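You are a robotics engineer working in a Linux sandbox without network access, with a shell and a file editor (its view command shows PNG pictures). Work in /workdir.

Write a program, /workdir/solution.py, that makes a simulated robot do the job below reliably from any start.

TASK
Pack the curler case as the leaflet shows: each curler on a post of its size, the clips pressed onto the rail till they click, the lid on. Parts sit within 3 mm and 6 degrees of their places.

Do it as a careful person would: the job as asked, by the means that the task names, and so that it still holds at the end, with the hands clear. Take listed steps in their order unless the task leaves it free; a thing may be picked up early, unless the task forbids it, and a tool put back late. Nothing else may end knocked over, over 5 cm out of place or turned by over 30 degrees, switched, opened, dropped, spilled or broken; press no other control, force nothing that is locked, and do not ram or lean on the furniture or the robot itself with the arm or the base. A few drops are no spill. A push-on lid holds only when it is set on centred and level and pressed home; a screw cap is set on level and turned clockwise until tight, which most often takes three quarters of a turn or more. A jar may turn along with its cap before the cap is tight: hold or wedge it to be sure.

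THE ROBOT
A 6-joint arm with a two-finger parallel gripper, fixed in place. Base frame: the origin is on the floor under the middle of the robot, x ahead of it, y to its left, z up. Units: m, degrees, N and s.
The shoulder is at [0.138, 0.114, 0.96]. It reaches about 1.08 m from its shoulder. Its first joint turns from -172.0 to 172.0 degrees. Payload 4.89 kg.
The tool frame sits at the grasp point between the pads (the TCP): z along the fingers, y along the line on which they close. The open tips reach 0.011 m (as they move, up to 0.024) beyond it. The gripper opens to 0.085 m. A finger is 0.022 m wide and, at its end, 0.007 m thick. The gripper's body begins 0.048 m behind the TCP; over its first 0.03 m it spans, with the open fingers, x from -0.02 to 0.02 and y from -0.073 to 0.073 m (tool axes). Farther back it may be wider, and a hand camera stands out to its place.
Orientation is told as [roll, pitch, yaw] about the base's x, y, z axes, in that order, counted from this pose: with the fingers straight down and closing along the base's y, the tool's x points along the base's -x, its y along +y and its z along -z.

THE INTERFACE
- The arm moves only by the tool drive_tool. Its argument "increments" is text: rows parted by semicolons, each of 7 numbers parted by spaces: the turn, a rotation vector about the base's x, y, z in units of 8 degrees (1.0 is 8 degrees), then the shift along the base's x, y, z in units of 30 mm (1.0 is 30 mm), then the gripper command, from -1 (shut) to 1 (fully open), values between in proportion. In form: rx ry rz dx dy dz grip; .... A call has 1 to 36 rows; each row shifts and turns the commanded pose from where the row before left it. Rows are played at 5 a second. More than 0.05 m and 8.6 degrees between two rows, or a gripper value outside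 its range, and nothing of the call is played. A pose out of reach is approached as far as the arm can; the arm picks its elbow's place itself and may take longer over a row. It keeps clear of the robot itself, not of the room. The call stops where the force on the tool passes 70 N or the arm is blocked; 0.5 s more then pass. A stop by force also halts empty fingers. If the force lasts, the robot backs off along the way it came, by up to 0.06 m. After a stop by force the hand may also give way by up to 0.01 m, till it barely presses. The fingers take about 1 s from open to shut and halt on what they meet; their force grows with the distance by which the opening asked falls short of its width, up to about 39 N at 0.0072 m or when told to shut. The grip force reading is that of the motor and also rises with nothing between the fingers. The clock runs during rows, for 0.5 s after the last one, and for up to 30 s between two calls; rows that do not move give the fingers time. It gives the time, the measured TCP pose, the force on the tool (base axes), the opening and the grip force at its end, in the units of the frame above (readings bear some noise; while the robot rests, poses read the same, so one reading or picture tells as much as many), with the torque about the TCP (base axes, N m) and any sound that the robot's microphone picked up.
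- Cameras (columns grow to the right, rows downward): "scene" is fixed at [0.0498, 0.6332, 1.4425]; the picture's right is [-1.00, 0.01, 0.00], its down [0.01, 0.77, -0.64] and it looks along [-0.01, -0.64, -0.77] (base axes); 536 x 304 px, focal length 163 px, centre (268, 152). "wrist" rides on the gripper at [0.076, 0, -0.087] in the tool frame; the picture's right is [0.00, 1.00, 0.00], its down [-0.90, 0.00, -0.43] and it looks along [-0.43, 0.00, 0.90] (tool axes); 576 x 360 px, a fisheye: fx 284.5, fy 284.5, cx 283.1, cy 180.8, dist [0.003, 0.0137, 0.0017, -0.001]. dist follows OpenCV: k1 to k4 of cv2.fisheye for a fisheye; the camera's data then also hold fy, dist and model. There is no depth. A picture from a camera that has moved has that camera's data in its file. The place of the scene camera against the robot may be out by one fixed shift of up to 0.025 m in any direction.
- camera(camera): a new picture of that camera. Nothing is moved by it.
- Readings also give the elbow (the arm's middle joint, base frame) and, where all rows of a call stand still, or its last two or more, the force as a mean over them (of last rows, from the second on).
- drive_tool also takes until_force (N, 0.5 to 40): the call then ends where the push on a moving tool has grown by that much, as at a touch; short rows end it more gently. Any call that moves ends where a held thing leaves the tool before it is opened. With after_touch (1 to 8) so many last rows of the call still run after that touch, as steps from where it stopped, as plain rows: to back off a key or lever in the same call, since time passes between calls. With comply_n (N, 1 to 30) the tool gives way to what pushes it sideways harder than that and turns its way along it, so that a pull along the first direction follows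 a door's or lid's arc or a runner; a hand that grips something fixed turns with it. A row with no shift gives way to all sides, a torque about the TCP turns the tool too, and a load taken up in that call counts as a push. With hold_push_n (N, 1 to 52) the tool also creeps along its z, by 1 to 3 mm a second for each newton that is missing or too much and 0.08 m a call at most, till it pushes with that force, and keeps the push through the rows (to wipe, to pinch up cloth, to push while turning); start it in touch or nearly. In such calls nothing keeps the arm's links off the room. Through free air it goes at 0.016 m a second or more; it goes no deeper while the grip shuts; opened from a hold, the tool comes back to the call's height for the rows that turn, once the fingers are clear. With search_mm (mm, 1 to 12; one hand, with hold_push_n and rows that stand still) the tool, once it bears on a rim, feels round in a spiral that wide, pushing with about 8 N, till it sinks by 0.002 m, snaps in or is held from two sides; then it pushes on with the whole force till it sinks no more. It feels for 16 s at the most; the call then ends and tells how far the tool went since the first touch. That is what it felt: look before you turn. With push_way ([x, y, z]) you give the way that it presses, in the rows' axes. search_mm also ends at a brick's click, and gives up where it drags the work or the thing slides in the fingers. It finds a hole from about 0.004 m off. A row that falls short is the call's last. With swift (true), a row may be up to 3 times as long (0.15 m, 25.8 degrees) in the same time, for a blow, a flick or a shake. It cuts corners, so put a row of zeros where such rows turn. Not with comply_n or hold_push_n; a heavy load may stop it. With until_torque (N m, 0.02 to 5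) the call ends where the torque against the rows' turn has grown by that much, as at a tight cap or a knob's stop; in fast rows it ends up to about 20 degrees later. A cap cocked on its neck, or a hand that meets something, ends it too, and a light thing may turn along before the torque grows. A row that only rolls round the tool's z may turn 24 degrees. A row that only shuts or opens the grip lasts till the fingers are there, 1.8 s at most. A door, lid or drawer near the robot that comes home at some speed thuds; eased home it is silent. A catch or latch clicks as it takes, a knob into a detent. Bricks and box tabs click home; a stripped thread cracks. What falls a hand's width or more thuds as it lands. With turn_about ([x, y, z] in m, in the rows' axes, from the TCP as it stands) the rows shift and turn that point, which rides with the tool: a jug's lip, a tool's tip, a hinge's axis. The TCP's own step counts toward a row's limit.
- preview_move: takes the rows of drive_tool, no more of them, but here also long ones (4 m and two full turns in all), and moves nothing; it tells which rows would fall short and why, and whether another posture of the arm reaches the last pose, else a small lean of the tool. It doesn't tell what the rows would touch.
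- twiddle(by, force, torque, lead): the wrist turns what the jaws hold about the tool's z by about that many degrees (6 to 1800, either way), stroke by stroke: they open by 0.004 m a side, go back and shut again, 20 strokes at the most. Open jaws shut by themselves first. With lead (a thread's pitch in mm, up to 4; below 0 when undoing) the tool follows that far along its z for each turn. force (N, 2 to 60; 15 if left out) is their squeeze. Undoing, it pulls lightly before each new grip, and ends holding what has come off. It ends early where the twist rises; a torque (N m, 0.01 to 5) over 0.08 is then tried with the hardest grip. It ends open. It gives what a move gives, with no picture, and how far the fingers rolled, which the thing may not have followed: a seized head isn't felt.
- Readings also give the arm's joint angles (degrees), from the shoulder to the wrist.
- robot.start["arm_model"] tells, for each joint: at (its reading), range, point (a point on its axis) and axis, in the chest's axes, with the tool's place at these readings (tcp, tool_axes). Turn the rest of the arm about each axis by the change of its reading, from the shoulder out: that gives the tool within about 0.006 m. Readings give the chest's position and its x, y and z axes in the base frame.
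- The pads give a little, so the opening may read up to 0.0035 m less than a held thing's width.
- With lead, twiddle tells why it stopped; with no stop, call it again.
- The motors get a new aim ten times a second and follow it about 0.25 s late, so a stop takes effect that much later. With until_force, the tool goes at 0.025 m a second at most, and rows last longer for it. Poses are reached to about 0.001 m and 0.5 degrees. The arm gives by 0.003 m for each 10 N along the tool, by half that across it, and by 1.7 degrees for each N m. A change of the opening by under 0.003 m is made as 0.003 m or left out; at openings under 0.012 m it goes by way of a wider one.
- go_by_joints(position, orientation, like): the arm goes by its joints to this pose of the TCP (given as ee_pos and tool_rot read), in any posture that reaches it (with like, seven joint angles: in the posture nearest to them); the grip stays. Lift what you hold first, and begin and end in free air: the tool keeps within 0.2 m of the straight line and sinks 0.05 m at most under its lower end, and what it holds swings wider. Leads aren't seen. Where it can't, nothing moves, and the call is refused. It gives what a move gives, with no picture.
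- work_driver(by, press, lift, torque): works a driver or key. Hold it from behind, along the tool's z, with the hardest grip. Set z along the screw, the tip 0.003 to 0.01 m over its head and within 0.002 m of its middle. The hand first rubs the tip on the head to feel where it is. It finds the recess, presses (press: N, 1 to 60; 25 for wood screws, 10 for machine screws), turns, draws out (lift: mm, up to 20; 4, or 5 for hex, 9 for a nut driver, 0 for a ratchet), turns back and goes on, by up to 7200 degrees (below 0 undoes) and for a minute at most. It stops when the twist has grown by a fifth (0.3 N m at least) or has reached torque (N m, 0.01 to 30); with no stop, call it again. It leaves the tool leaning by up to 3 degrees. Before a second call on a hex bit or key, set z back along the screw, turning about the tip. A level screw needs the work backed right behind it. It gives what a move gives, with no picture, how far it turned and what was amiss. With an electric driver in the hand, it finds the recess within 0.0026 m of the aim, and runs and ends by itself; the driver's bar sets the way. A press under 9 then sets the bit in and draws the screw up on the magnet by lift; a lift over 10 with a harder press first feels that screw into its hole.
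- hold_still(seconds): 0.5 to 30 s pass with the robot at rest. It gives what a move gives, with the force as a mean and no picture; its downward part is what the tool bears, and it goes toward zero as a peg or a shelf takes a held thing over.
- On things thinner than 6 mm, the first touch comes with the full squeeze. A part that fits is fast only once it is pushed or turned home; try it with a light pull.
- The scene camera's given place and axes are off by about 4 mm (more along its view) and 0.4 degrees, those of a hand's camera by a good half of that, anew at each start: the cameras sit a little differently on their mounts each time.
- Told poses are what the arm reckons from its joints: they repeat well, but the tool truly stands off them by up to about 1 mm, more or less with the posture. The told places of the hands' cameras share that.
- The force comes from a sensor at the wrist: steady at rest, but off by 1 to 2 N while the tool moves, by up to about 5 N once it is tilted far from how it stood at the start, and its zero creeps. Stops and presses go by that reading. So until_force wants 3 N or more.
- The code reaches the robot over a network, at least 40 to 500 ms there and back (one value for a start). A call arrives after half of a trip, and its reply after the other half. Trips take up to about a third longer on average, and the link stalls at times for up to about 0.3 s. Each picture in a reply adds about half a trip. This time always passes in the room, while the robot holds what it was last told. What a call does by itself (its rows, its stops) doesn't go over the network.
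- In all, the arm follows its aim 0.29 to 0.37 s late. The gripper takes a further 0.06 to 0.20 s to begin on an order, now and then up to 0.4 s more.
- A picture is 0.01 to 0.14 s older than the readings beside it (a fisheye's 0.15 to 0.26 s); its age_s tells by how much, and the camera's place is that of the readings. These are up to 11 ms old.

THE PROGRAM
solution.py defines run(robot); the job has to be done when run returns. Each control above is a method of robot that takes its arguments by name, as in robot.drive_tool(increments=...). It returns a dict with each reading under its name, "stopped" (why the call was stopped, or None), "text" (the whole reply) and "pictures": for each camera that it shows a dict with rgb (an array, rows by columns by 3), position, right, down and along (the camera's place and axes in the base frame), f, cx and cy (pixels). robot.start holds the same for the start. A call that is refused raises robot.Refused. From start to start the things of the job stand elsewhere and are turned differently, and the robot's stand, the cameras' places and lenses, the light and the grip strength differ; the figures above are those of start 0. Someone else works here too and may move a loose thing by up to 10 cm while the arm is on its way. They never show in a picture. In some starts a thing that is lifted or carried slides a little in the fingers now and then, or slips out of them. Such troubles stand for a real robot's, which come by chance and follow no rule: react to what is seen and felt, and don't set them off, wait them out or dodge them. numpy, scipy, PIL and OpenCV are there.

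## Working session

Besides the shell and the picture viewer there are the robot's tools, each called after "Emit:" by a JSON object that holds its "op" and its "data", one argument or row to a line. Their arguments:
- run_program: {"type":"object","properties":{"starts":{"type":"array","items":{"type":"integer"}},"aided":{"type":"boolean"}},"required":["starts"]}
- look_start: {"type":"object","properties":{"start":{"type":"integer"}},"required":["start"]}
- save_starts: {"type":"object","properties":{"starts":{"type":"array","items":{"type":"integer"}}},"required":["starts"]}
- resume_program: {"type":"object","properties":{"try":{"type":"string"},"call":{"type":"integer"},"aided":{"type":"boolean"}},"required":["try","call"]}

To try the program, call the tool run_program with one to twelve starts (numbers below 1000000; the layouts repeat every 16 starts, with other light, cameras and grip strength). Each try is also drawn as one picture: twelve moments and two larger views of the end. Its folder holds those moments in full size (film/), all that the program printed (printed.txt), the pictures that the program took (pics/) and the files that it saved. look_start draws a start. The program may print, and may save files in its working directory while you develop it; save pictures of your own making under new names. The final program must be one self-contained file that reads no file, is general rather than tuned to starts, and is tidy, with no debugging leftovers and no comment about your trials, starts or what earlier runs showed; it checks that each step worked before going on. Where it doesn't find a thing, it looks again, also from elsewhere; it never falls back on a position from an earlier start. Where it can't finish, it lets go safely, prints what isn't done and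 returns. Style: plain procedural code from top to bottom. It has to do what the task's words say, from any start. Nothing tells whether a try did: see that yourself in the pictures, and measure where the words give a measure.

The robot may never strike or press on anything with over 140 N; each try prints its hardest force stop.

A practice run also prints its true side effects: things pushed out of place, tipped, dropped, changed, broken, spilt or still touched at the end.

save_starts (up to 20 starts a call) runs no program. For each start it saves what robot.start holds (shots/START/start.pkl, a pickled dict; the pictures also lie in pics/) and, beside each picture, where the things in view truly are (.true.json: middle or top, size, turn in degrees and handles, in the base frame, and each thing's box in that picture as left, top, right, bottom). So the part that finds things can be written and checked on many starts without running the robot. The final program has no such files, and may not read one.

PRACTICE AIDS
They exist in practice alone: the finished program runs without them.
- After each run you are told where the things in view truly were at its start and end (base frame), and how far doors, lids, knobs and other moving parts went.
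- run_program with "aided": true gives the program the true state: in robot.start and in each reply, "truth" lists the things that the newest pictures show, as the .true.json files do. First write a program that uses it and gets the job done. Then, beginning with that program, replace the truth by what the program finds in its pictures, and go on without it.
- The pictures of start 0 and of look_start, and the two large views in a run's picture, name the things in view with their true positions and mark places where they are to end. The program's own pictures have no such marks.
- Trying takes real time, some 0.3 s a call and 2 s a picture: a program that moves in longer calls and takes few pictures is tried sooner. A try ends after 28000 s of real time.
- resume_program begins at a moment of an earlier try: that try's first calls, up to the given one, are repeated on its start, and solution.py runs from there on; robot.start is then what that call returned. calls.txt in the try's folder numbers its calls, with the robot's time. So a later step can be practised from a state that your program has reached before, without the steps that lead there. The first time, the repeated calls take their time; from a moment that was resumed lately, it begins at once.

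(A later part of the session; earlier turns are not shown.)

```bash
cd /workdir && ls && wc -l src/* && cat src/00_head.py src/05_arm.py src/10_pictures.py
```

```text
__pycache__
build.sh
cal3.npy
dbg.py
e1.py
e2.py
e3.py
e4.py
ed.py
lay.py
lib0.py
lib1.py
mont.py
pics
rp.py
runs
shots
solution.py
src
start0
t1.py
t10.py
t11.py
t12.py
t13.py
t14.py
t2.py
t3.py
t4.py
t5.py
t6.py
t7.py
t8.py
t9.py
tile.py
v
vis0.py
x1.py
  111 src/00_head.py
  116 src/05_arm.py
  122 src/10_pictures.py
   72 src/20_case.py
  169 src/30_parts.py
  136 src/40_move.py
  156 src/50_survey.py
  179 src/60_handle.py
  184 src/70_pack.py
 1245 total
"""Pack the heated curler set: twelve curlers, six clips, the lid.

Lengths are in metres and angles in degrees. A pose is a position and a rotation matrix in
the base frame. Everything that is known about the cell is measured at run time and kept in
the record `job`; the constants below describe only the product and the hand.
"""
from types import SimpleNamespace as Record

import cv2
import numpy as np
from scipy import ndimage
from scipy.optimize import least_squares
from scipy.spatial import ConvexHull
from scipy.spatial.transform import Rotation

UP = np.array([0.0, 0.0, 1.0])

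# The case, in its own frame: x along the rail, y from the rail to the large posts, z from the table.
CASE_HALF = (0.136, 0.106)
DECK_HALF = (0.128, 0.098)
DECK_ROUNDING = 0.0035
LEDGE_Z, DECK_Z, RAIL_Z, POST_Z = 0.034, 0.042, 0.060, 0.082
POST_X = (-0.096, -0.032, 0.032, 0.096)
POST_Y = {"large": 0.066, "medium": 0.012, "small": -0.034}
POST_RADIUS = {"large": 0.011, "medium": 0.0085, "small": 0.006}
RAIL_Y = -0.078
SLOT_X = (-0.10, -0.06, -0.02, 0.02, 0.06, 0.10)

# The loose parts. Their frames lie at their middles (the lid's in its handle), with z up when packed.
SIZES = ("large", "medium", "small")
CURLER_RADIUS = {"large": 0.0205, "medium": 0.017, "small": 0.0135}
HALF_SIZE = {size: np.array([radius, radius, 0.030]) for size, radius in CURLER_RADIUS.items()}
HALF_SIZE.update(clip=np.array([0.013, 0.0085, 0.0185]), lid=np.array([0.035, 0.009, 0.013]))
NEEDED = {"large": 4, "medium": 4, "small": 4, "clip": 6, "lid": 1}
NAMES = {"large": "large curler", "medium": "medium curler", "small": "small curler", "clip": "clip", "lid": "lid"}
CURLER_HEIGHT = 0.060
DOT_RADIUS = 0.005
LID_HALF = (0.132, 0.102)
LID_HEIGHT = 0.076

# Hue range (degrees) and least saturation of each kind of part, in a balanced picture.
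COLOURS = {"large": (245, 295, 0.27), "medium": (322, 364, 0.22), "small": (145, 200, 0.25), "clip": (6, 36, 0.5)}
TABLE_TINT = np.array([1.07, 1.0, 0.82])
USUAL_TABLE = 0.75

# The hand, in the tool frame.
FULL_OPENING = 0.085
FINGERS_DOWN = np.diag([-1.0, 1.0, -1.0])
CAMERA_PLACE = np.array([0.076, 0.0, -0.087])
CAMERA_AIM = np.array([-0.429, 0.0, 0.903])
LINK_RADIUS = 0.052
SAFE_HEIGHT = 0.115
ALL_YAWS = np.arange(0, 360, 15)


# ---------------------------------------------------------------- geometry

def turn(axis, degrees):
    """Rotation matrices about "x", "y" or "z", for one angle or many."""
    vectors = np.multiply.outer(degrees, np.eye(3)["xyz".index(axis)])
    return Rotation.from_rotvec(vectors, degrees=True).as_matrix()


def heading(degrees):
    angle = np.radians(degrees)
    return np.stack([np.cos(angle), np.sin(angle), 0 * angle], axis=-1)


def bearing(vector):
    return np.degrees(np.arctan2(vector[..., 1], vector[..., 0]))


def wrap(degrees, period=360.0):
    return (degrees + period / 2) % period - period / 2


def length(vector):
    return np.linalg.norm(vector, axis=-1)


def apart(a, b):
    """Horizontal distance between points."""
    return length(np.subtract(a, b)[..., :2])


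def at_height(point, z):
    return np.array([point[0], point[1], z])


def angle_between(a, b):
    return np.degrees(Rotation.from_matrix(a @ b.T).magnitude())


def hand(yaw, lean=0.0):
    """Tool rotation; the camera lies towards yaw + 180 and a positive lean raises it."""
    return turn("z", yaw) @ turn("y", lean) @ FINGERS_DOWN


def placed(pos, rot, points):
    """Base-frame places of points that ride with one pose or many."""
    return pos[..., None, :] + points @ np.swapaxes(rot, -1, -2)


def pairs(first, second):
    """Two flat arrays that hold every pairing of the given values."""
    return np.repeat(first, len(second), axis=0), np.concatenate([second] * len(first))


def in_case(case, x, y, z):
    """Base-frame place of a point given in the case's frame."""
    return case.pos + case.rot @ np.array([x, y, z])


# ---------------------------------------------------------------- the arm and the room it needs

def measure_arm(start):
    """Link lengths of the arm, from the joint axes that the robot tells."""
    model = start["arm_model"]
    points, tcp = np.add(model["point"], start["chest position"]), np.add(model["tcp"], start["chest position"])
    side, along = np.array(model["axis"][1]), np.array(model["axis"][6])
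    hand_length = (tcp - points[5]) @ along
    joints = [points[1], points[3], points[4], tcp - hand_length * along]
    upper, fore, wrist = np.linalg.norm(np.cross(np.diff(joints, axis=0), side), axis=1)
    return Record(shoulder=points[0], upper=upper, fore=fore, wrist=wrist, hand=hand_length,
                  offset=(points[5] - points[0]) @ side)


def posture(arm, pos, rot):
    """The arm at one or many tool poses: is it at ease, its first and last joint angle, its links."""
    along = rot[..., 2]
    outer = pos - arm.hand * along
    out = outer - arm.shoulder
    swing = bearing(out) - np.degrees(np.arcsin(np.minimum(arm.offset / apart(outer, arm.shoulder), 1)))
    side = heading(swing + 90)
    link = np.cross(side, along)
    spread = length(link)
    link = link / spread[..., None]
    inner = outer + arm.wrist * link
    end = inner - arm.offset * side
    stretch = length(end - arm.shoulder)
    way = (end - arm.shoulder) / stretch[..., None]
    ahead = (stretch ** 2 + arm.upper ** 2 - arm.fore ** 2) / (2 * stretch)
    rise = np.sqrt(np.maximum(arm.upper ** 2 - ahead ** 2, 0))
    elbow = arm.shoulder + way * ahead[..., None] + np.cross(way, side) * rise[..., None]
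    roll = np.degrees(np.arctan2((np.cross(link, rot[..., 0]) * along).sum(-1), (link * rot[..., 0]).sum(-1)))
    links = [outer + 0.05 * along, outer, inner, (inner + end) / 2] + [end + t * (elbow - end) for t in (0, 0.25, 0.5)]
    return Record(spare=arm.upper + arm.fore - stretch, swing=swing, roll=roll, links=np.stack(links, axis=-2),
                  easy=(stretch < arm.upper + arm.fore - 0.005) & (stretch > 0.25) & (spread > 0.45)
                  & (np.abs(roll) < 168))


def tip_reach(opening):
    """How far the finger tips stand beyond the TCP."""
    return np.interp(opening, (0, 0.017, 0.03, 0.043, 0.06, 0.085), (0.0238, 0.0243, 0.0238, 0.0222, 0.0193, 0.011))


def hand_balls(opening):
    """Balls (x, y, z, radius) in the tool frame that fill the fingers, the palm and the camera."""
    half, tip = opening / 2, tip_reach(opening)
    finger = [(x, half + 0.0035, tip - 0.0035, 0.0035) for x in (-0.0075, 0, 0.0075)]
    finger += [(x, half + 0.0065, tip - back, 0.0065) for x in (-0.0045, 0.0045) for back in (0.012, 0.022, 0.032)]
    finger += [(0, half + 0.016, tip - 0.054, 0.016), (0, 0.035 + 0.45 * half, -0.063, 0.02)]
    palm = [(0, 0, -0.068, 0.024), (0, 0, -0.1, 0.04), (0, 0, -0.14, 0.04), (0.083, 0, -0.1, 0.028),
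            (-0.042, 0, -0.11, 0.022)]
    return np.array([(x, side * y, z, radius) for x, y, z, radius in finger for side in (-1, 1)] + palm)


def robot_balls(job, pos, rot, opening):
    """Base-frame middles and radii of the balls that fill the hand and the wrist."""
    balls = hand_balls(opening)
    links = posture(job.arm, pos, rot).links
    return (np.concatenate([placed(pos, rot, balls[:, :3]), links], axis=-2),
            np.concatenate([balls[:, 3], np.full(links.shape[-2], LINK_RADIUS)]))


def obstacles(job, but=None):
    """Everything known on the table, as (middle, rotation, half sizes, corner radius)."""
    solids = []
    for part in job.parts + job.seated:
        if part is but:
            continue
        solids.append((part.pos, part.rot, HALF_SIZE[part.kind], CURLER_RADIUS.get(part.kind, 0)))
        if part.kind == "lid":
            middle = part.pos - UP * (HALF_SIZE["lid"][2] + LID_HEIGHT / 2)
            solids.append((middle, part.rot, (*LID_HALF, LID_HEIGHT / 2), 0))
    if job.case:
        blocks = [(0, 0, (*CASE_HALF, LEDGE_Z), 0), (0, 0, (*DECK_HALF, DECK_Z), 0),
                  (0, RAIL_Y, (0.122, 0.003, RAIL_Z), 0)]
        blocks += [(x, POST_Y[size], (radius, radius, POST_Z), radius)
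                   for size, radius in POST_RADIUS.items() for x in POST_X]
        solids += [(in_case(job.case, x, y, 0), job.case.rot, half, radius) for x, y, half, radius in blocks]
    return solids


def clearance(solids, points, radii=0.0):
    """Least gap between the solids and each set of balls; gaps over 0.1 m count as that."""
    gap = np.full(points.shape[:-1], 0.1 + np.max(radii))
    for middle, rot, half, corner in solids:
        near = length(points - middle) < length(np.array(half)) + 0.1 + np.max(radii)
        over = np.maximum(np.abs((points[near] - middle) @ rot) - half + (corner, corner, 0), 0)
        sideways = np.maximum(np.hypot(over[:, 0], over[:, 1]) - corner, 0)
        gap[near] = np.minimum(gap[near], np.hypot(sideways, over[:, 2]))
    return np.minimum((gap - radii).min(axis=-1), 0.1)


def beyond(corners, points):
    """How far points lie outside the level outline that encloses the corners."""
    edges = ConvexHull(np.array(corners)[:, :2]).equations
    return (points[..., :2] @ edges[:, :2].T + edges[:, 2]).max(axis=-1)


def pose_cost(job, pos, rot, opening, but=None, least=0.001, lowest=0.008):
    """How awkward tool poses are: tight, leaning, at full stretch, or out where walls may be."""
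    arm = posture(job.arm, pos, rot)
    cost = np.full(len(pos), np.inf)
    if not arm.easy.any():
        return cost
    points, radii = robot_balls(job, pos[arm.easy], rot[arm.easy], opening)
    gap = clearance(obstacles(job, but), points, radii)
    height = (points[..., 2] - radii - job.table)[:, radii > 0.01].min(axis=1)
    open_air = job.ground + list(job.arm.shoulder + 0.35 * heading(np.arange(0, 360, 30)))
    outside = (beyond(open_air, points) + radii - 0.2 * (points[..., 2] - job.table)).max(axis=1)
    lean = np.degrees(np.arccos(np.clip(-rot[arm.easy, 2, 2], -1, 1)))
    tight = 0.01 / np.maximum(gap, 0.001) + 0.003 / np.maximum(height - lowest, 0.003) + 0.01 / arm.spare[arm.easy]
    cost[arm.easy] = np.where((gap > least) & (height > lowest) & (outside < 0.09),
                              tight + lean / 60 + 30 * np.maximum(outside, 0), np.inf)
    return cost + np.abs(arm.roll - job.reply["joint angles"][6]) / 300 + np.maximum(np.abs(arm.roll) - 140, 0) / 30

# ---------------------------------------------------------------- pictures

def balanced(rgb):
    """Scale the channels so that the table top has its usual tint and a brightness of one."""
    image = cv2.GaussianBlur(rgb.astype(np.float32), (0, 0), 0.6) + 1
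    pixels = image[::3, ::3].reshape(-1, 3)
    redness, yellowness = np.log(pixels[:, 0] / pixels[:, 1]), np.log(pixels[:, 1] / pixels[:, 2])
    woody = (pixels[:, 1] > 70) & (redness > -0.12) & (redness < 0.33) & (yellowness < 0.65)
    if woody.sum() < 100:
        return image / 180
    woody &= np.abs(yellowness - np.percentile(yellowness[woody], 85) + 0.02) < 0.07
    return image * (TABLE_TINT / np.median(pixels[woody], axis=0)).astype(np.float32)


def make_view(picture):
    """A picture with its camera's data and a mask for each colour that matters."""
    image = balanced(picture["rgb"])
    hue, saturation, value = cv2.split(cv2.cvtColor(image, cv2.COLOR_RGB2HSV))
    chroma = saturation * value
    masks = {kind: ((hue - low) % 360 < high - low) & (saturation > least) & (chroma > 0.05)
             for kind, (low, high, least) in COLOURS.items()}
    masks["deck"] = (saturation < 0.2) & (value > 0.42) & (image[..., 2] > 0.92 * image[..., 1])
    masks["lid"] = (value < 0.33) & (chroma < 0.09)
    left, _, right = np.linalg.svd(np.array([picture["right"], picture["down"], picture["along"]]).T)
    return Record(image=image, masks=masks, told_pos=np.array(picture["position"]), told_axes=left @ right,
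                  pos=np.array(picture["position"]), axes=left @ right, lens=picture.get("dist"),
                  focus=np.array([picture["f"], picture.get("fy", picture["f"])]),
                  middle=np.array([picture["cx"], picture["cy"]]))


def apply_mount(view, mount):
    """Correct a view's told pose by a shift and a turn in the camera's own axes."""
    view.pos = view.told_pos + view.told_axes @ mount[:3]
    view.axes = view.told_axes @ Rotation.from_rotvec(mount[3:6]).as_matrix()
    return view


def lens_stretch(view, angle):
    return 1 + sum(k * angle ** (2 * i + 2) for i, k in enumerate(view.lens))


def project(view, points):
    """Pixels of base-frame points."""
    local = (np.asarray(points) - view.pos) @ view.axes
    off_axis = np.hypot(local[..., 0], local[..., 1]) + 1e-12
    angle = np.minimum(np.arctan2(off_axis, local[..., 2]), 1.5)
    radius = np.tan(angle) if view.lens is None else angle * lens_stretch(view, angle)
    return view.middle + view.focus * local[..., :2] * (radius / off_axis)[..., None]


def rays(view, pixels):
    """Unit base-frame directions of pixels."""
    flat = (np.asarray(pixels, float) - view.middle) / view.focus
    radius = np.hypot(flat[..., 0], flat[..., 1])[..., None] + 1e-12
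    angle = np.arctan(radius)
    if view.lens is not None:
        for _ in range(6):
            angle = radius / lens_stretch(view, angle)
    return np.concatenate([flat / radius * np.sin(angle), np.cos(angle)], axis=-1) @ view.axes.T


def on_level(view, pixels, z):
    """Where the rays of pixels meet the height z."""
    way = rays(view, pixels)
    return view.pos + way * ((z - view.pos[2]) / np.minimum(way[..., 2], -1e-3))[..., None]


def sample(view, layer, points):
    """Values of an image layer at base-frame points; zero outside the picture."""
    pixels = project(view, points)
    return ndimage.map_coordinates(layer.astype(np.float32), [pixels[..., 1], pixels[..., 0]], order=1)


def blind_spots(view, balls, radii):
    """Mask of the picture's rim and of what the given balls hide."""
    canvas = np.ones(view.image.shape[:2], np.uint8)
    canvas[2:-2, 2:-2] = 0
    for middle, radius in zip(balls, radii):
        if (middle - view.pos) @ view.axes[:, 2] > radius:
            pixel = np.round(project(view, middle)).astype(int)
            cv2.circle(canvas, pixel.tolist(), int(pixels_across(view, radius + 0.002, middle)), 1, -1)
    return canvas > 0


def level_grid(centre, z, half, step):
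    """Points on a level square, indexed by x and y."""
    ticks = np.arange(-round(half / step), round(half / step) + 1) * step
    x, y = np.meshgrid(centre[0] + ticks, centre[1] + ticks, indexing="ij")
    return np.stack([x, y, np.full_like(x, z)], axis=-1)


def pixels_across(view, size, point):
    return size * view.focus[0] / length(point - view.pos)


def find_dots(view):
    """The white dots that are ringed by a curler's colour, as (size, pixel, radius in pixels)."""
    white = view.image.min(axis=2)
    dots = []
    for size in SIZES:
        mask = view.masks[size]
        holes, _ = ndimage.label(ndimage.binary_fill_holes(mask) & ~mask)
        for label, box in enumerate(ndimage.find_objects(holes), 1):
            hole = holes[box] == label
            radius = np.sqrt(hole.sum() / np.pi)
            row, column = np.add(ndimage.center_of_mass(hole), (box[0].start, box[1].start))
            reach = int(1.3 * radius + 2.5)
            top, left = int(round(row)) - reach, int(round(column)) - reach
            if min(top, left) < 0 or radius < 1.2 or hole.mean() < 0.55:
                continue
            patch = white[top:top + 2 * reach + 1, left:left + 2 * reach + 1]
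            rows, columns = np.indices(patch.shape) + np.array([top, left])[:, None, None]
            near = np.hypot(rows - row, columns - column) < 1.2 * radius + 2
            low, high = np.percentile(patch[near], 25), patch[near].max()
            if high < 0.55 or high - low < 0.15:
                continue
            weight = np.clip((patch - low) / (high - low) - 0.35, 0, 0.4) * near
            pixel = np.array([(weight * columns).sum(), (weight * rows).sum()]) / weight.sum()
            dots.append((size, pixel, np.sqrt(weight.sum() / 0.4 / np.pi)))
    return dots
```

```bash
cd /workdir && cat src/20_case.py src/30_parts.py
```

```text
# ---------------------------------------------------------------- finding the case

def guess_case(view, table, centre):
    """Rough pose of the case: the best match of coloured rings, light deck and dark rim."""
    step, pad = 0.004, 45
    grid = level_grid(centre, table + DECK_Z, 0.55, step)
    layers = {name: cv2.GaussianBlur(sample(view, view.masks[name], grid), (0, 0), 1.2)
              for name in SIZES + ("deck", "lid")}
    for size in SIZES:
        layers[size] = np.minimum(cv2.GaussianBlur(layers[size], (0, 0), 1.6) * 3, 1) * 2
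    marks = [(size, x, POST_Y[size]) for size in SIZES for x in POST_X]
    marks += [("deck", x, y) for x in (-0.118, -0.064, 0, 0.064, 0.118) for y in (-0.056, -0.012, 0.036, 0.088)]
    marks += [("lid", x, side * 0.102) for x in np.linspace(-0.12, 0.12, 5) for side in (-1, 1)]
    marks += [("lid", side * 0.132, y) for y in np.linspace(-0.08, 0.08, 4) for side in (-1, 1)]
    span = len(grid) - 2 * pad
    best = (-1, None, None)
    for yaw in range(0, 360, 3):
        rot, score = turn("z", yaw), 0
        for name, x, y in marks:
            i, j = np.round(rot[:2, :2] @ (x, y) / step).astype(int) + pad
            score = score + layers[name][i:i + span, j:j + span]
        if score.max() > best[0]:
            i, j = np.unravel_index(score.argmax(), score.shape)
            best = (score.max(), at_height(grid[i + pad, j + pad], table), rot)
    return Record(pos=best[1], rot=best[2], score=best[0])


def deck_edge_offsets(view, case, reach):
    """Points round the deck's outline, their outward normals, and how far out the edge is seen."""
    sides = [((x, side * DECK_HALF[1]), (0, side)) for x in np.arange(-0.118, 0.119, 0.004) for side in (-1, 1)]
    sides += [((side * DECK_HALF[0], y), (side, 0)) for y in np.arange(-0.088, 0.089, 0.004) for side in (-1, 1)]
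    places = np.array([[*place, 0] for place, _ in sides]) @ case.rot.T + case.pos
    normals = np.array([[*normal, 0] for _, normal in sides]) @ case.rot.T
    slope = ((places - view.pos) * normals).sum(axis=1) / (view.pos[2] - case.pos[2] - DECK_Z)
    places[:, 2] += np.where(slope < 0, LEDGE_Z, DECK_Z - DECK_ROUNDING)
    places += normals * DECK_ROUNDING * (np.hypot(1, np.maximum(slope, 0)) - 1)[:, None]
    step, gap = 0.0002, 14
    steps = np.arange(-round(reach / step) - gap, round(reach / step) + gap + 1) * step
    lines = places[:, None] + normals[:, None] * steps[None, :, None]
    light = sample(view, view.image.mean(axis=2), lines)
    deck = sample(view, view.masks["deck"], lines)
    drop = -ndimage.gaussian_filter1d(light, 3, axis=1, order=1)[:, gap:-gap]
    outer, inner = light[:, 2 * gap:], light[:, :-2 * gap]
    drop *= (deck[:, :-2 * gap] > 0.5) & (outer < 0.55 * inner) & (outer > 0)
    seen = (drop.max(axis=1) > 0) & (slope > -0.4)
    peak = np.maximum(drop[seen] - 0.7 * drop[seen].max(axis=1, keepdims=True), 0)
    return places[seen], normals[seen], peak @ steps[gap:-gap] / peak.sum(axis=1)


def fit_case(view, guess):
    """Fit the deck's outline near a guessed pose; None unless the edges and colours bear it out."""
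    case = Record(pos=guess.pos, rot=guess.rot)
    for reach in (0.012, 0.006, 0.003, 0.003):
        places, normals, offsets = deck_edge_offsets(view, case, reach)
        if len(offsets) < 40:
            return None
        levers = np.cross(places - case.pos, normals)[:, 2]
        model = np.column_stack([normals[:, :2], levers, np.ones(len(levers))])
        fit = least_squares(lambda v: np.append(model @ v - offsets, v[3]), np.zeros(4), loss="cauchy",
                            f_scale=reach / 6, x_scale=0.001)
        case.pos = case.pos + (fit.x[0], fit.x[1], 0)
        case.rot = turn("z", np.degrees(fit.x[2])) @ case.rot
    agree = np.abs(fit.fun[:-1]) < 0.001
    if np.abs(normals[agree] @ case.rot[:, :2]).sum(axis=0).min() < 15:
        return None
    rings = [sample(view, view.masks[size], np.array([in_case(case, x, POST_Y[size], DECK_Z)
                                                      + heading(a) * (POST_RADIUS[size] + 0.003)
                                                      for a in range(0, 360, 30)])).mean()
             for size in ("large", "small") for x in POST_X]
    return case if np.sum(np.array(rings) > 0.2) >= 3 else None



# ---------------------------------------------------------------- finding the loose parts

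def slab(half_x, *edges):
    """Corners of a solid that spans +-half_x over the given (y, z) corners."""
    return np.array([(x, y, z) for x in (-half_x, half_x) for y, z in edges])


def shape(kind):
    """A part as a list of convex pieces, each given by its corners."""
    x, y, z = HALF_SIZE[kind]
    if kind in SIZES:
        return [np.concatenate([x * heading(ALL_YAWS) + UP * end for end in (-z, z)])]
    if kind == "lid":
        bevelled = HALF_SIZE[kind] - 0.0016 * (1 - np.eye(3))
        return [np.concatenate([slab(a, (-b, -c), (b, -c), (b, c), (-b, c)) for a, b, c in bevelled])]
    wings = [slab(0.011, (0, 0.005), (side * 0.006, 0.005), (side * 0.0076, z), (side * 0.005, z)) for side in (-1, 1)]
    return [slab(x, (-y, -z), (y, -z), (y, 0.006), (-y, 0.006))] + wings


def rests(kind):
    """The ways a part can rest on a level top, as (rotation, height of its middle)."""
    x, y, z = HALF_SIZE[kind]
    if kind == "lid":
        return [(np.eye(3), LID_HEIGHT + z)]
    if kind in SIZES:
        return [(np.eye(3), z), (turn("x", 90), y)]
    return [(np.eye(3), z), (turn("x", 90), y), (turn("y", 90), x), (turn("x", 180), z)]


def outlines(view, pieces, pos, rot):
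    """The outline of each convex piece in the picture."""
    corners = [project(view, placed(pos, rot, piece)) for piece in pieces]
    return [points[cv2.convexHull(points.astype(np.float32), returnPoints=False)[:, 0]] for points in corners]


def silhouette(view, part):
    canvas = np.zeros(view.image.shape[:2], np.uint8)
    for outline in outlines(view, shape(part.kind), part.pos, part.rot):
        cv2.fillConvexPoly(canvas, np.round(outline * 16).astype(np.int32), 1, shift=4)
    return canvas > 0


def off_outline(view, pieces, pos, rot, pixels):
    """How many pixels the given ones lie outside (+) or inside (-) the outline of a part."""
    distances = []
    for outline in outlines(view, pieces, pos, rot):
        edges = np.roll(outline, -1, axis=0) - outline
        normals = edges[:, ::-1] * (1, -1) / (length(edges)[:, None] + 1e-9)
        distances.append((pixels @ normals.T - (outline * normals).sum(axis=1)).max(axis=1))
    return np.min(distances, axis=0)


def filled(view, blob):
    """A blob together with its holes and the dark hollows in its outline."""
    hull = cv2.convexHull(np.argwhere(blob)[:, ::-1].astype(np.int32))
    within = cv2.fillConvexPoly(np.zeros(blob.shape, np.uint8), hull, 1) > 0
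    return ndimage.binary_fill_holes(blob | within & (view.image.max(axis=2) < 0.25) & ~view.blind)


def border(view, blob):
    """The pixels on a blob's border that neither the hand nor the picture's rim cuts, and their share."""
    contours, _ = cv2.findContours(blob.astype(np.uint8), cv2.RETR_EXTERNAL, cv2.CHAIN_APPROX_NONE)
    pixels = np.concatenate(contours)[:, 0]
    free = cv2.dilate(view.blind.astype(np.uint8), None)[pixels[:, 1], pixels[:, 0]] == 0
    return pixels[free].astype(float), free.mean()


def fit_blob(view, blob, kind, level):
    """The part, resting on this level, that explains a blob best; None if none does."""
    blob = filled(view, blob)
    pieces, (pixels, share) = shape(kind), border(view, blob)
    centre = np.array(ndimage.center_of_mass(blob))[::-1]
    if len(pixels) < 30 or share < 0.75:
        return None

    def misses(v, rest, height):
        off = off_outline(view, pieces, at_height(v, level + height), turn("z", v[2]) @ rest, pixels)
        return np.append(off + v[3], 2 * (v[3] - 0.3))

    fits = []
    for rest, height in rests(kind):
        starts = [np.array([*on_level(view, centre, level + height)[:2], yaw, 0.3]) for yaw in range(0, 180, 20)]
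        first = min(starts, key=lambda v: np.abs(misses(v, rest, height)).sum())
        for flip in (0, 180) if kind == "clip" and abs(rest[2, 2]) < 0.5 else (0,):
            fit = least_squares(misses, first + (0, 0, flip, 0), args=(rest, height), loss="cauchy", f_scale=0.7,
                                x_scale=(0.001, 0.001, 3, 1), max_nfev=15, xtol=1e-4)
            doubt = 1.4 if rest[2, 2] < -0.5 else 1
            fits.append(Record(kind=kind, pos=at_height(fit.x, level + height), rot=turn("z", fit.x[2]) @ rest,
                               miss=doubt * fit.cost / len(pixels)))
    part = min(fits, key=lambda fit: fit.miss)
    drawn = silhouette(view, part) & ~view.blind
    part.match = (drawn & blob).sum() / (drawn | blob).sum()
    return part if part.match > 0.8 else None


def blobs(view, mask, kind, level):
    """The patches of a mask that have about the size of a part on this level."""
    labels, _ = ndimage.label(mask & ~view.blind)
    sizes = np.bincount(labels.ravel())
    for label in np.flatnonzero(sizes[1:] > 60) + 1:
        blob = labels == label
        centre = np.array(ndimage.center_of_mass(blob))[::-1]
        place = on_level(view, centre, level + rests(kind)[0][1])
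        usual = pixels_across(view, 2 * np.prod(HALF_SIZE[kind]) ** (1 / 3), place) ** 2
        if rays(view, centre)[2] < -0.4 and 0.4 < sizes[label] / usual < 2.6:
            yield blob


def over_case(job, point, margin=0.0):
    return bool(job.case) and bool(np.all(np.abs((point - job.case.pos) @ job.case.rot)[:2] < np.add(CASE_HALF, margin)))


def find_parts(job, view):
    """The loose parts that a picture shows on the table."""
    found = []
    for size, pixel, radius in find_dots(view):
        top = on_level(view, pixel, job.table + CURLER_HEIGHT)
        curler = Record(kind=size, pos=top - UP * CURLER_HEIGHT / 2, rot=np.eye(3))
        drawn = silhouette(view, curler) & ~view.blind
        curler.match = (drawn & view.masks[size]).sum() / max(drawn.sum(), 1)
        packed = over_case(job, on_level(view, pixel, job.table + DECK_Z + CURLER_HEIGHT), -0.015)
        if 0.7 < radius / pixels_across(view, DOT_RADIUS, top) < 1.3 and curler.match > 0.6 and not packed:
            found.append(curler)
    for kind in NEEDED:
        explained = np.zeros(view.blind.shape, np.uint8)
        for part in found + job.seated:
            if part.kind == kind:
                explained |= silhouette(view, part)
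        mask = view.masks[kind] & (cv2.dilate(explained, None, iterations=2) == 0)
        fits = [fit_blob(view, blob, kind, job.table) for blob in blobs(view, mask, kind, job.table)]
        found += [part for part in fits if part]
    return [part for part in found if apart(part.pos, job.arm.shoulder) < 1.25 and not over_case(job, part.pos)]


def vanished(view, part):
    """Whether a picture plainly shows that a part is no longer at its place."""
    sight = part.pos - view.pos
    drawn = silhouette(view, part)
    if -sight[2] < 0.7 * length(sight) or drawn.sum() < 60 or view.blind[drawn].mean() > 0.2:
        return False
    return np.any([view.masks[kind][drawn] for kind in NEEDED], axis=0).mean() < 0.35


def forget(job, part):
    job.parts = [other for other in job.parts if other is not part]


def note_parts(job, view):
    """Bring the list of loose parts up to date. A part is sure once seen closely or from two places."""
    job.parts = [part for part in job.parts if not vanished(view, part)]
    for new in find_parts(job, view):
        distance = length(new.pos - view.pos)
        near = [old for old in job.parts if old.kind == new.kind and apart(old.pos, new.pos) < 0.02]
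        if near:
            part = near[0]
            part.sure |= apart(part.pos, new.pos) < 0.008 and length(part.seen_from - view.pos) > 0.05
        else:
            part = Record(kind=new.kind, sure=False, distance=np.inf, failures=0)
            job.parts.append(part)
        if distance < max(part.distance, 0.33):
            part.pos, part.rot, part.distance, part.seen_from = new.pos, new.rot, distance, view.pos
        part.sure |= distance < 0.33 and new.match > 0.85
        if part.sure and part.kind == "lid":
            job.parts = [other for other in job.parts if other.kind != "lid"] + [part]
            job.ground += list(placed(part.pos, part.rot, slab(0.115, (-0.085, 0), (0.085, 0))))
        elif part.sure:
            job.ground.append(part.pos)
```

```bash
cd /workdir && cat src/40_move.py src/50_survey.py
```

```text
# ---------------------------------------------------------------- moving

def tool_pose(job):
    rot = Rotation.from_euler("xyz", job.reply["tool_rot"], degrees=True).as_matrix() @ FINGERS_DOWN
    return np.array(job.reply["ee_pos"]), rot


def play(job, rows, **limits):
    """One call of the drive, with the present opening in every row; notes what is heard."""
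    grip = 2 * job.opening / FULL_OPENING - 1
    text = "; ".join(" ".join(f"{value:.4f}" for value in (*row, grip)) for row in rows)
    job.reply = job.robot.drive_tool(increments=text, **limits)
    job.heard += [line for line in job.reply["text"].splitlines() if line.startswith("heard")]
    dbg_call(job, len(rows), limits)  #DBG
    return not job.reply["stopped"]


def settle(job):
    """Let the arm come to rest and count further moves from where it then stands."""
    play(job, np.zeros((2, 6)))
    job.aim = tool_pose(job)


def drive(job, poses, step=0.045, **limits):
    """Go through the poses in straight lines; False if something stopped the arm on the way."""
    rows = []
    for pos, rot in poses:
        spin, shift = Rotation.from_matrix(rot @ job.aim[1].T).as_rotvec(degrees=True), pos - job.aim[0]
        count = int(np.ceil(max(length(spin) / 8.4, length(shift) / step, 0.01)))
        rows += [np.append(spin / 8, shift / 0.03) / count] * count
        job.aim = pos, rot
    went = all(play(job, rows[first:first + 36], **limits) for first in range(0, len(rows), 36))
    if not went:
        job.aim = tool_pose(job)
    return went


def set_fingers(job, opening):
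    job.opening = min(opening, FULL_OPENING)
    play(job, np.zeros((2, 6)))


def feel_down(job, pos, force=4):
    """Go slowly to a place below; True if the tool met something before."""
    return not drive(job, [(pos, job.aim[1])], step=0.005, until_force=force)


def lean_and_yaw(rot):
    """A tool rotation as a yaw of the upright hand, followed by a lean (a rotation vector)."""
    axis = np.cross(-UP, rot[:, 2])
    lean = axis / (length(axis) + 1e-12) * np.degrees(np.arctan2(length(axis), -rot[2, 2]))
    upright = Rotation.from_rotvec(-lean, degrees=True).as_matrix() @ rot
    return lean, bearing(-upright[:, 0])


def glide(job, start, end):
    """Poses from start to end that stay within reach and turn the wrist the way it is free to go."""
    (lean, yaw), (end_lean, end_yaw) = lean_and_yaw(start[1]), lean_and_yaw(end[1])
    first, last = posture(job.arm, *start), posture(job.arm, *end)
    free_way = (last.swing - first.swing) - (last.roll - first.roll)
    twist = free_way + wrap(end_yaw - yaw - free_way)
    count = max(length(end[0] - start[0]) / 0.042, np.hypot(twist, length(end_lean - lean)) / 7.8)
    t = np.linspace(0, 1, int(count) + 2)
    pos = start[0] + np.outer(t, end[0] - start[0])
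    rot = Rotation.from_rotvec(lean + np.outer(t, end_lean - lean), degrees=True).as_matrix() @ hand(yaw + t * twist)
    for _ in range(3):
        lacking = np.maximum(0.003 - posture(job.arm, pos, rot).spare, 0)
        pos = pos - lacking[:, None] * heading(bearing(pos - job.arm.shoulder))
    return pos, rot


def moving_balls(job, pos, rot, opening):
    """The balls of the hand and the wrist, with points that fill what the hand holds."""
    points, radii = robot_balls(job, pos, rot, opening)
    if job.held:
        low, high = -HALF_SIZE[job.held.kind], HALF_SIZE[job.held.kind]
        if job.held.kind == "lid":
            low, high = -np.array([*LID_HALF, LID_HEIGHT + high[2]]), np.array([*LID_HALF, low[2]])
        ticks = [np.linspace(a, b, int((b - a) / 0.025) + 2) for a, b in zip(low, high)]
        load = placed(job.held.pos, job.held.rot, np.stack(np.meshgrid(*ticks), axis=-1).reshape(-1, 3))
        points, radii = np.concatenate([points, placed(pos, rot, load)], axis=-2), np.append(radii, 0 * load[:, 0])
    return points, radii


def travel(job, pos, rot, opening=None):
    """Rise, cross as low as is safe, and come down to a pose; False if it was not reached."""
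    opening = job.opening if opening is None else min(opening, FULL_OPENING)
    (start, start_rot), solids = job.aim, obstacles(job)
    floor = job.table + (SAFE_HEIGHT if not job.held and apart(start, pos) > 0.04 else 0.006)
    for level in min(start[2], pos[2]) + np.arange(0, 0.3, 0.006):
        ends = [at_height(place, max(level, place[2])) for place in (start, pos)]
        path = glide(job, (ends[0], start_rot), (ends[1], rot))
        points, radii = moving_balls(job, *path, opening)
        lowest = (points[..., 2] - radii).min(axis=1)
        if lowest.min() > floor and clearance(solids, points, radii).min() > 0.014:
            break
    if ends[0][2] > start[2] and not drive(job, [(path[0][0], start_rot)] * 2, step=0.03):
        return False
    job.opening = opening
    poses = list(zip(*path))[1:]
    brake = min(max(ends[1][2] + job.table + SAFE_HEIGHT - lowest[-1], pos[2]), ends[1][2])
    if brake < ends[1][2]:
        poses += [poses[-1]] * 2 + [(at_height(pos, brake), rot)]
    went = drive(job, poses) and (brake < pos[2] + 0.001 or not feel_down(job, pos, 6))
    settle(job)
    dbg_arrive(job, pos, rot, went)  #DBG
    return went and length(job.aim[0] - pos) < 0.005 and angle_between(job.aim[1], rot) < 3


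# ---------------------------------------------------------------- looking

def look(job):
    """A picture from the hand's camera, with its true pose and its blind spots."""
    picture = job.robot.camera(camera="wrist")["pictures"]["wrist"]
    dbg_picture(job, picture)  #DBG
    pos, rot = tool_pose(job)
    view = apply_mount(make_view(dict(picture, position=pos + rot @ CAMERA_PLACE)), job.mount)
    balls = hand_balls(job.reply["finger_gap"])
    view.blind = blind_spots(view, placed(pos, rot, balls[:, :3]), balls[:, 3])
    return view


def look_from(job, cameras, rots):
    """Take a picture from the least awkward of these camera places; None if none can be reached."""
    pos = cameras - rots @ CAMERA_PLACE
    opening = job.opening if job.held else FULL_OPENING
    cost = pose_cost(job, pos, rots, opening, least=0.02, lowest=SAFE_HEIGHT)
    best = cost.argmin()
    return look(job) if cost[best] < np.inf and travel(job, pos[best], rots[best], opening) else None


def look_at(job, point, distance, yaws=ALL_YAWS, leans=(-30, -15, 0, 15)):
    rots = hand(*pairs(yaws, leans))
    return look_from(job, point - distance * rots @ CAMERA_AIM, rots)


# ---------------------------------------------------------------- survey

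def table_from_dots(first, second):
    """The table's height at which two pictures agree best on the curlers' dots, and how many agree."""
    heights = USUAL_TABLE + np.arange(-0.15, 0.15, 0.002)
    twins = [(a, b) for size, a, _ in find_dots(first) for other, b, _ in find_dots(second) if size == other]
    if not twins:
        return USUAL_TABLE, 0
    pixels = np.array(twins)
    gaps = [apart(on_level(first, pixels[:, 0], z), on_level(second, pixels[:, 1], z)) for z in heights + CURLER_HEIGHT]
    agree = np.exp(-(np.array(gaps) / 0.012) ** 2).sum(axis=1)
    return heights[agree.argmax()], agree.max()


def calibrate(job, views):
    """Fit the camera's true mount and the table's height to the dots that several pictures show."""
    sights = [(index, size, pixel) for index, view in enumerate(views) for size, pixel, _ in find_dots(view)]
    index, sizes, pixels = map(np.array, zip(*sights))
    for tolerance in (0.018, 0.006):
        places = np.array([on_level(views[i], pixel, job.table + CURLER_HEIGHT) for i, pixel in zip(index, pixels)])
        same = (apart(places[:, None], places) < tolerance) & (sizes[:, None] == sizes)
        used = np.flatnonzero(same.sum(axis=1) >= 3)
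        leaders, dot = np.unique(same[used].argmax(axis=1), return_inverse=True)
        if len(leaders) < 4:
            raise RuntimeError("too few curlers were seen to calibrate the camera")

        def misses(v):
            points = np.column_stack([v[7:].reshape(-1, 2), np.full(len(leaders), v[6] + CURLER_HEIGHT)])[dot]
            errors = [project(apply_mount(view, v[:6]), points[index[used] == i]) - pixels[used[index[used] == i]]
                      for i, view in enumerate(views)]
            return np.append(np.concatenate(errors), v[:6] * 30)

        fit = least_squares(misses, np.concatenate([job.mount, [job.table], places[leaders, :2].ravel()]),
                            loss="cauchy", f_scale=0.5, x_scale=0.001)
        job.mount, job.table = fit.x[:6], fit.x[6]
        for view in views:
            apply_mount(view, job.mount)
    dbg("calibrated", len(used), len(leaders), job.mount * 1000, job.table, np.median(np.abs(fit.fun)))  #DBG
    return np.column_stack([fit.x[7:].reshape(-1, 2), np.full(len(leaders), job.table)])


def likely_places(job):
    """Where to look for the curlers: where the scene camera shows their colours, then all round."""
    scene = make_view(job.robot.start["pictures"]["scene"])
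    pixels = np.argwhere(scene.masks["large"] | scene.masks["medium"])[:, ::-1]
    places = on_level(scene, pixels, USUAL_TABLE + CURLER_HEIGHT)
    places = places[np.abs(apart(places, job.arm.shoulder) - 0.62) < 0.33]
    ahead = bearing(job.aim[0] - job.arm.shoulder)
    bearings = [wrap(ahead + change) for change in (0, 40, -40, 80, -80)]
    around = [at_height(job.arm.shoulder + 0.55 * heading(way), USUAL_TABLE + CURLER_HEIGHT)
              for way in bearings if abs(way) < 120]
    return ([np.median(places, axis=0)] if len(places) > 30 else []) + around


def find_curlers(job):
    """Find the curlers from high up, then calibrate on them from several sides; gives the pictures."""
    for aim in likely_places(job):
        job.ground = list(aim + 0.15 * heading(ALL_YAWS))
        ahead = bearing(aim - job.arm.shoulder)
        views = [look_at(job, aim, 0.4, [ahead + change], (0, -10, -20)) for change in (40, -40)]
        if all(views):
            job.table, agreeing = table_from_dots(*views)
            dbg("aim", aim, job.table, agreeing)  #DBG
            if agreeing > 3:
                break
        job.table = USUAL_TABLE
    else:
        raise RuntimeError("no curlers were found")
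    tops = [on_level(views[1], pixel, job.table + CURLER_HEIGHT) for _, pixel, _ in find_dots(views[1])]
    middle = np.median(tops, axis=0)
    aim = middle - 0.04 * heading(ahead)
    for change, lean, distance in ((-90, 0, 0.22), (-30, 30, 0.26), (0, -20, 0.24), (60, 10, 0.3), (100, 0, 0.22)):
        views.append(look_at(job, aim, distance, ahead + change + np.array([-15, 0, 15]), (lean, lean - 10)))
    views = [view for view in views if view]
    job.ground = list(calibrate(job, views))
    return views


def view_case(job, guess, attempt=0):
    """A picture from over the case; later attempts are made from other places."""
    across = bearing(guess.rot[:, 1])
    yaws, leans = pairs(across + np.array([0, 180]) + (0, 20, -20)[attempt % 3], (10, 0, -8))
    cameras = guess.pos + UP * (DECK_Z + 0.27 + 0.02 * attempt) - heading(yaws) * (0.06 - 0.002 * leans)[:, None]
    return look_from(job, cameras, hand(yaws, leans))


def locate_case(job, guess):
    """Measure the case from straight above, wherever it now stands; gives the picture or None."""
    for attempt in range(4):
        view = view_case(job, guess, attempt)
        if not view:
            view = look_at(job, guess.pos, 0.45)
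        case = view and (fit_case(view, guess) or fit_case(view, guess_case(view, job.table, guess.pos)))
        dbg("case", case and (case.pos * 1000, bearing(case.rot[:, 0])))  #DBG
        if case and apart(case.pos, guess.pos) < 0.03 and angle_between(case.rot, guess.rot) < 30:
            job.case = case
            job.ground += list(placed(case.pos, case.rot, slab(CASE_HALF[0], (-CASE_HALF[1], 0), (CASE_HALF[1], 0))))
            for part in job.seated:
                part.pos, part.rot = in_case(case, *part.place), case.rot
            return view
        if case:
            guess = case
            job.ground += list(placed(case.pos, case.rot, slab(0.12, (-0.09, 0), (0.09, 0))))
    return None


def sure_parts(job, kind):
    return [part for part in job.parts if part.kind == kind and part.sure]


def all_known(job, kinds):
    return all(sum(part.kind == kind for part in job.seated) + len(sure_parts(job, kind)) >= NEEDED[kind]
               for kind in kinds)


def search(job, kinds):
    """Look round the case from more and more places until all parts of these kinds are accounted for."""
    tour = [(-0.3, 0), (0.3, 0), (-0.45, -0.1), (0.45, -0.1), (0, -0.15), (0, 0.15), (-0.3, 0.2), (0.3, 0.2),
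            (-0.6, 0), (0.6, 0)]
    for x, y in tour:
        if all_known(job, kinds):
            break
        doubtful = [part for part in job.parts if part.kind in kinds and not part.sure and not part.failures]
        for part in doubtful[:1]:
            part.failures += 1
        view = look_at(job, doubtful[0].pos if doubtful else in_case(job.case, x, y, 0), 0.42)
        if view:
            note_parts(job, view)
        dbg_parts(job)  #DBG


def survey(job):
    """Calibrate, then find the case and everything that goes into it."""
    views = find_curlers(job)
    middle = np.mean(job.ground, axis=0)
    ahead = bearing(middle - job.arm.shoulder)
    for attempt in range(5):
        if attempt:
            aside = (0.3 if attempt % 2 else -0.3) * heading(ahead + 90) - 0.1 * (attempt // 3) * heading(ahead)
            views = [look_at(job, middle + aside, 0.45) or views[0]] + views
        guess = max((guess_case(view, job.table, middle) for view in views[:3]), key=lambda case: case.score)
        dbg("guess", guess.pos, bearing(guess.rot[:, 0]), guess.score)  #DBG
        if guess.score < 14:
            continue
        job.ground += list(placed(guess.pos, guess.rot, slab(0.12, (-0.09, 0), (0.09, 0))))
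        view = locate_case(job, guess)
        if view:
            break
    else:
        raise RuntimeError("the case was not found")
    for view in views + [view]:
        note_parts(job, view)
    dbg_parts(job)  #DBG
    search(job, NEEDED)
```

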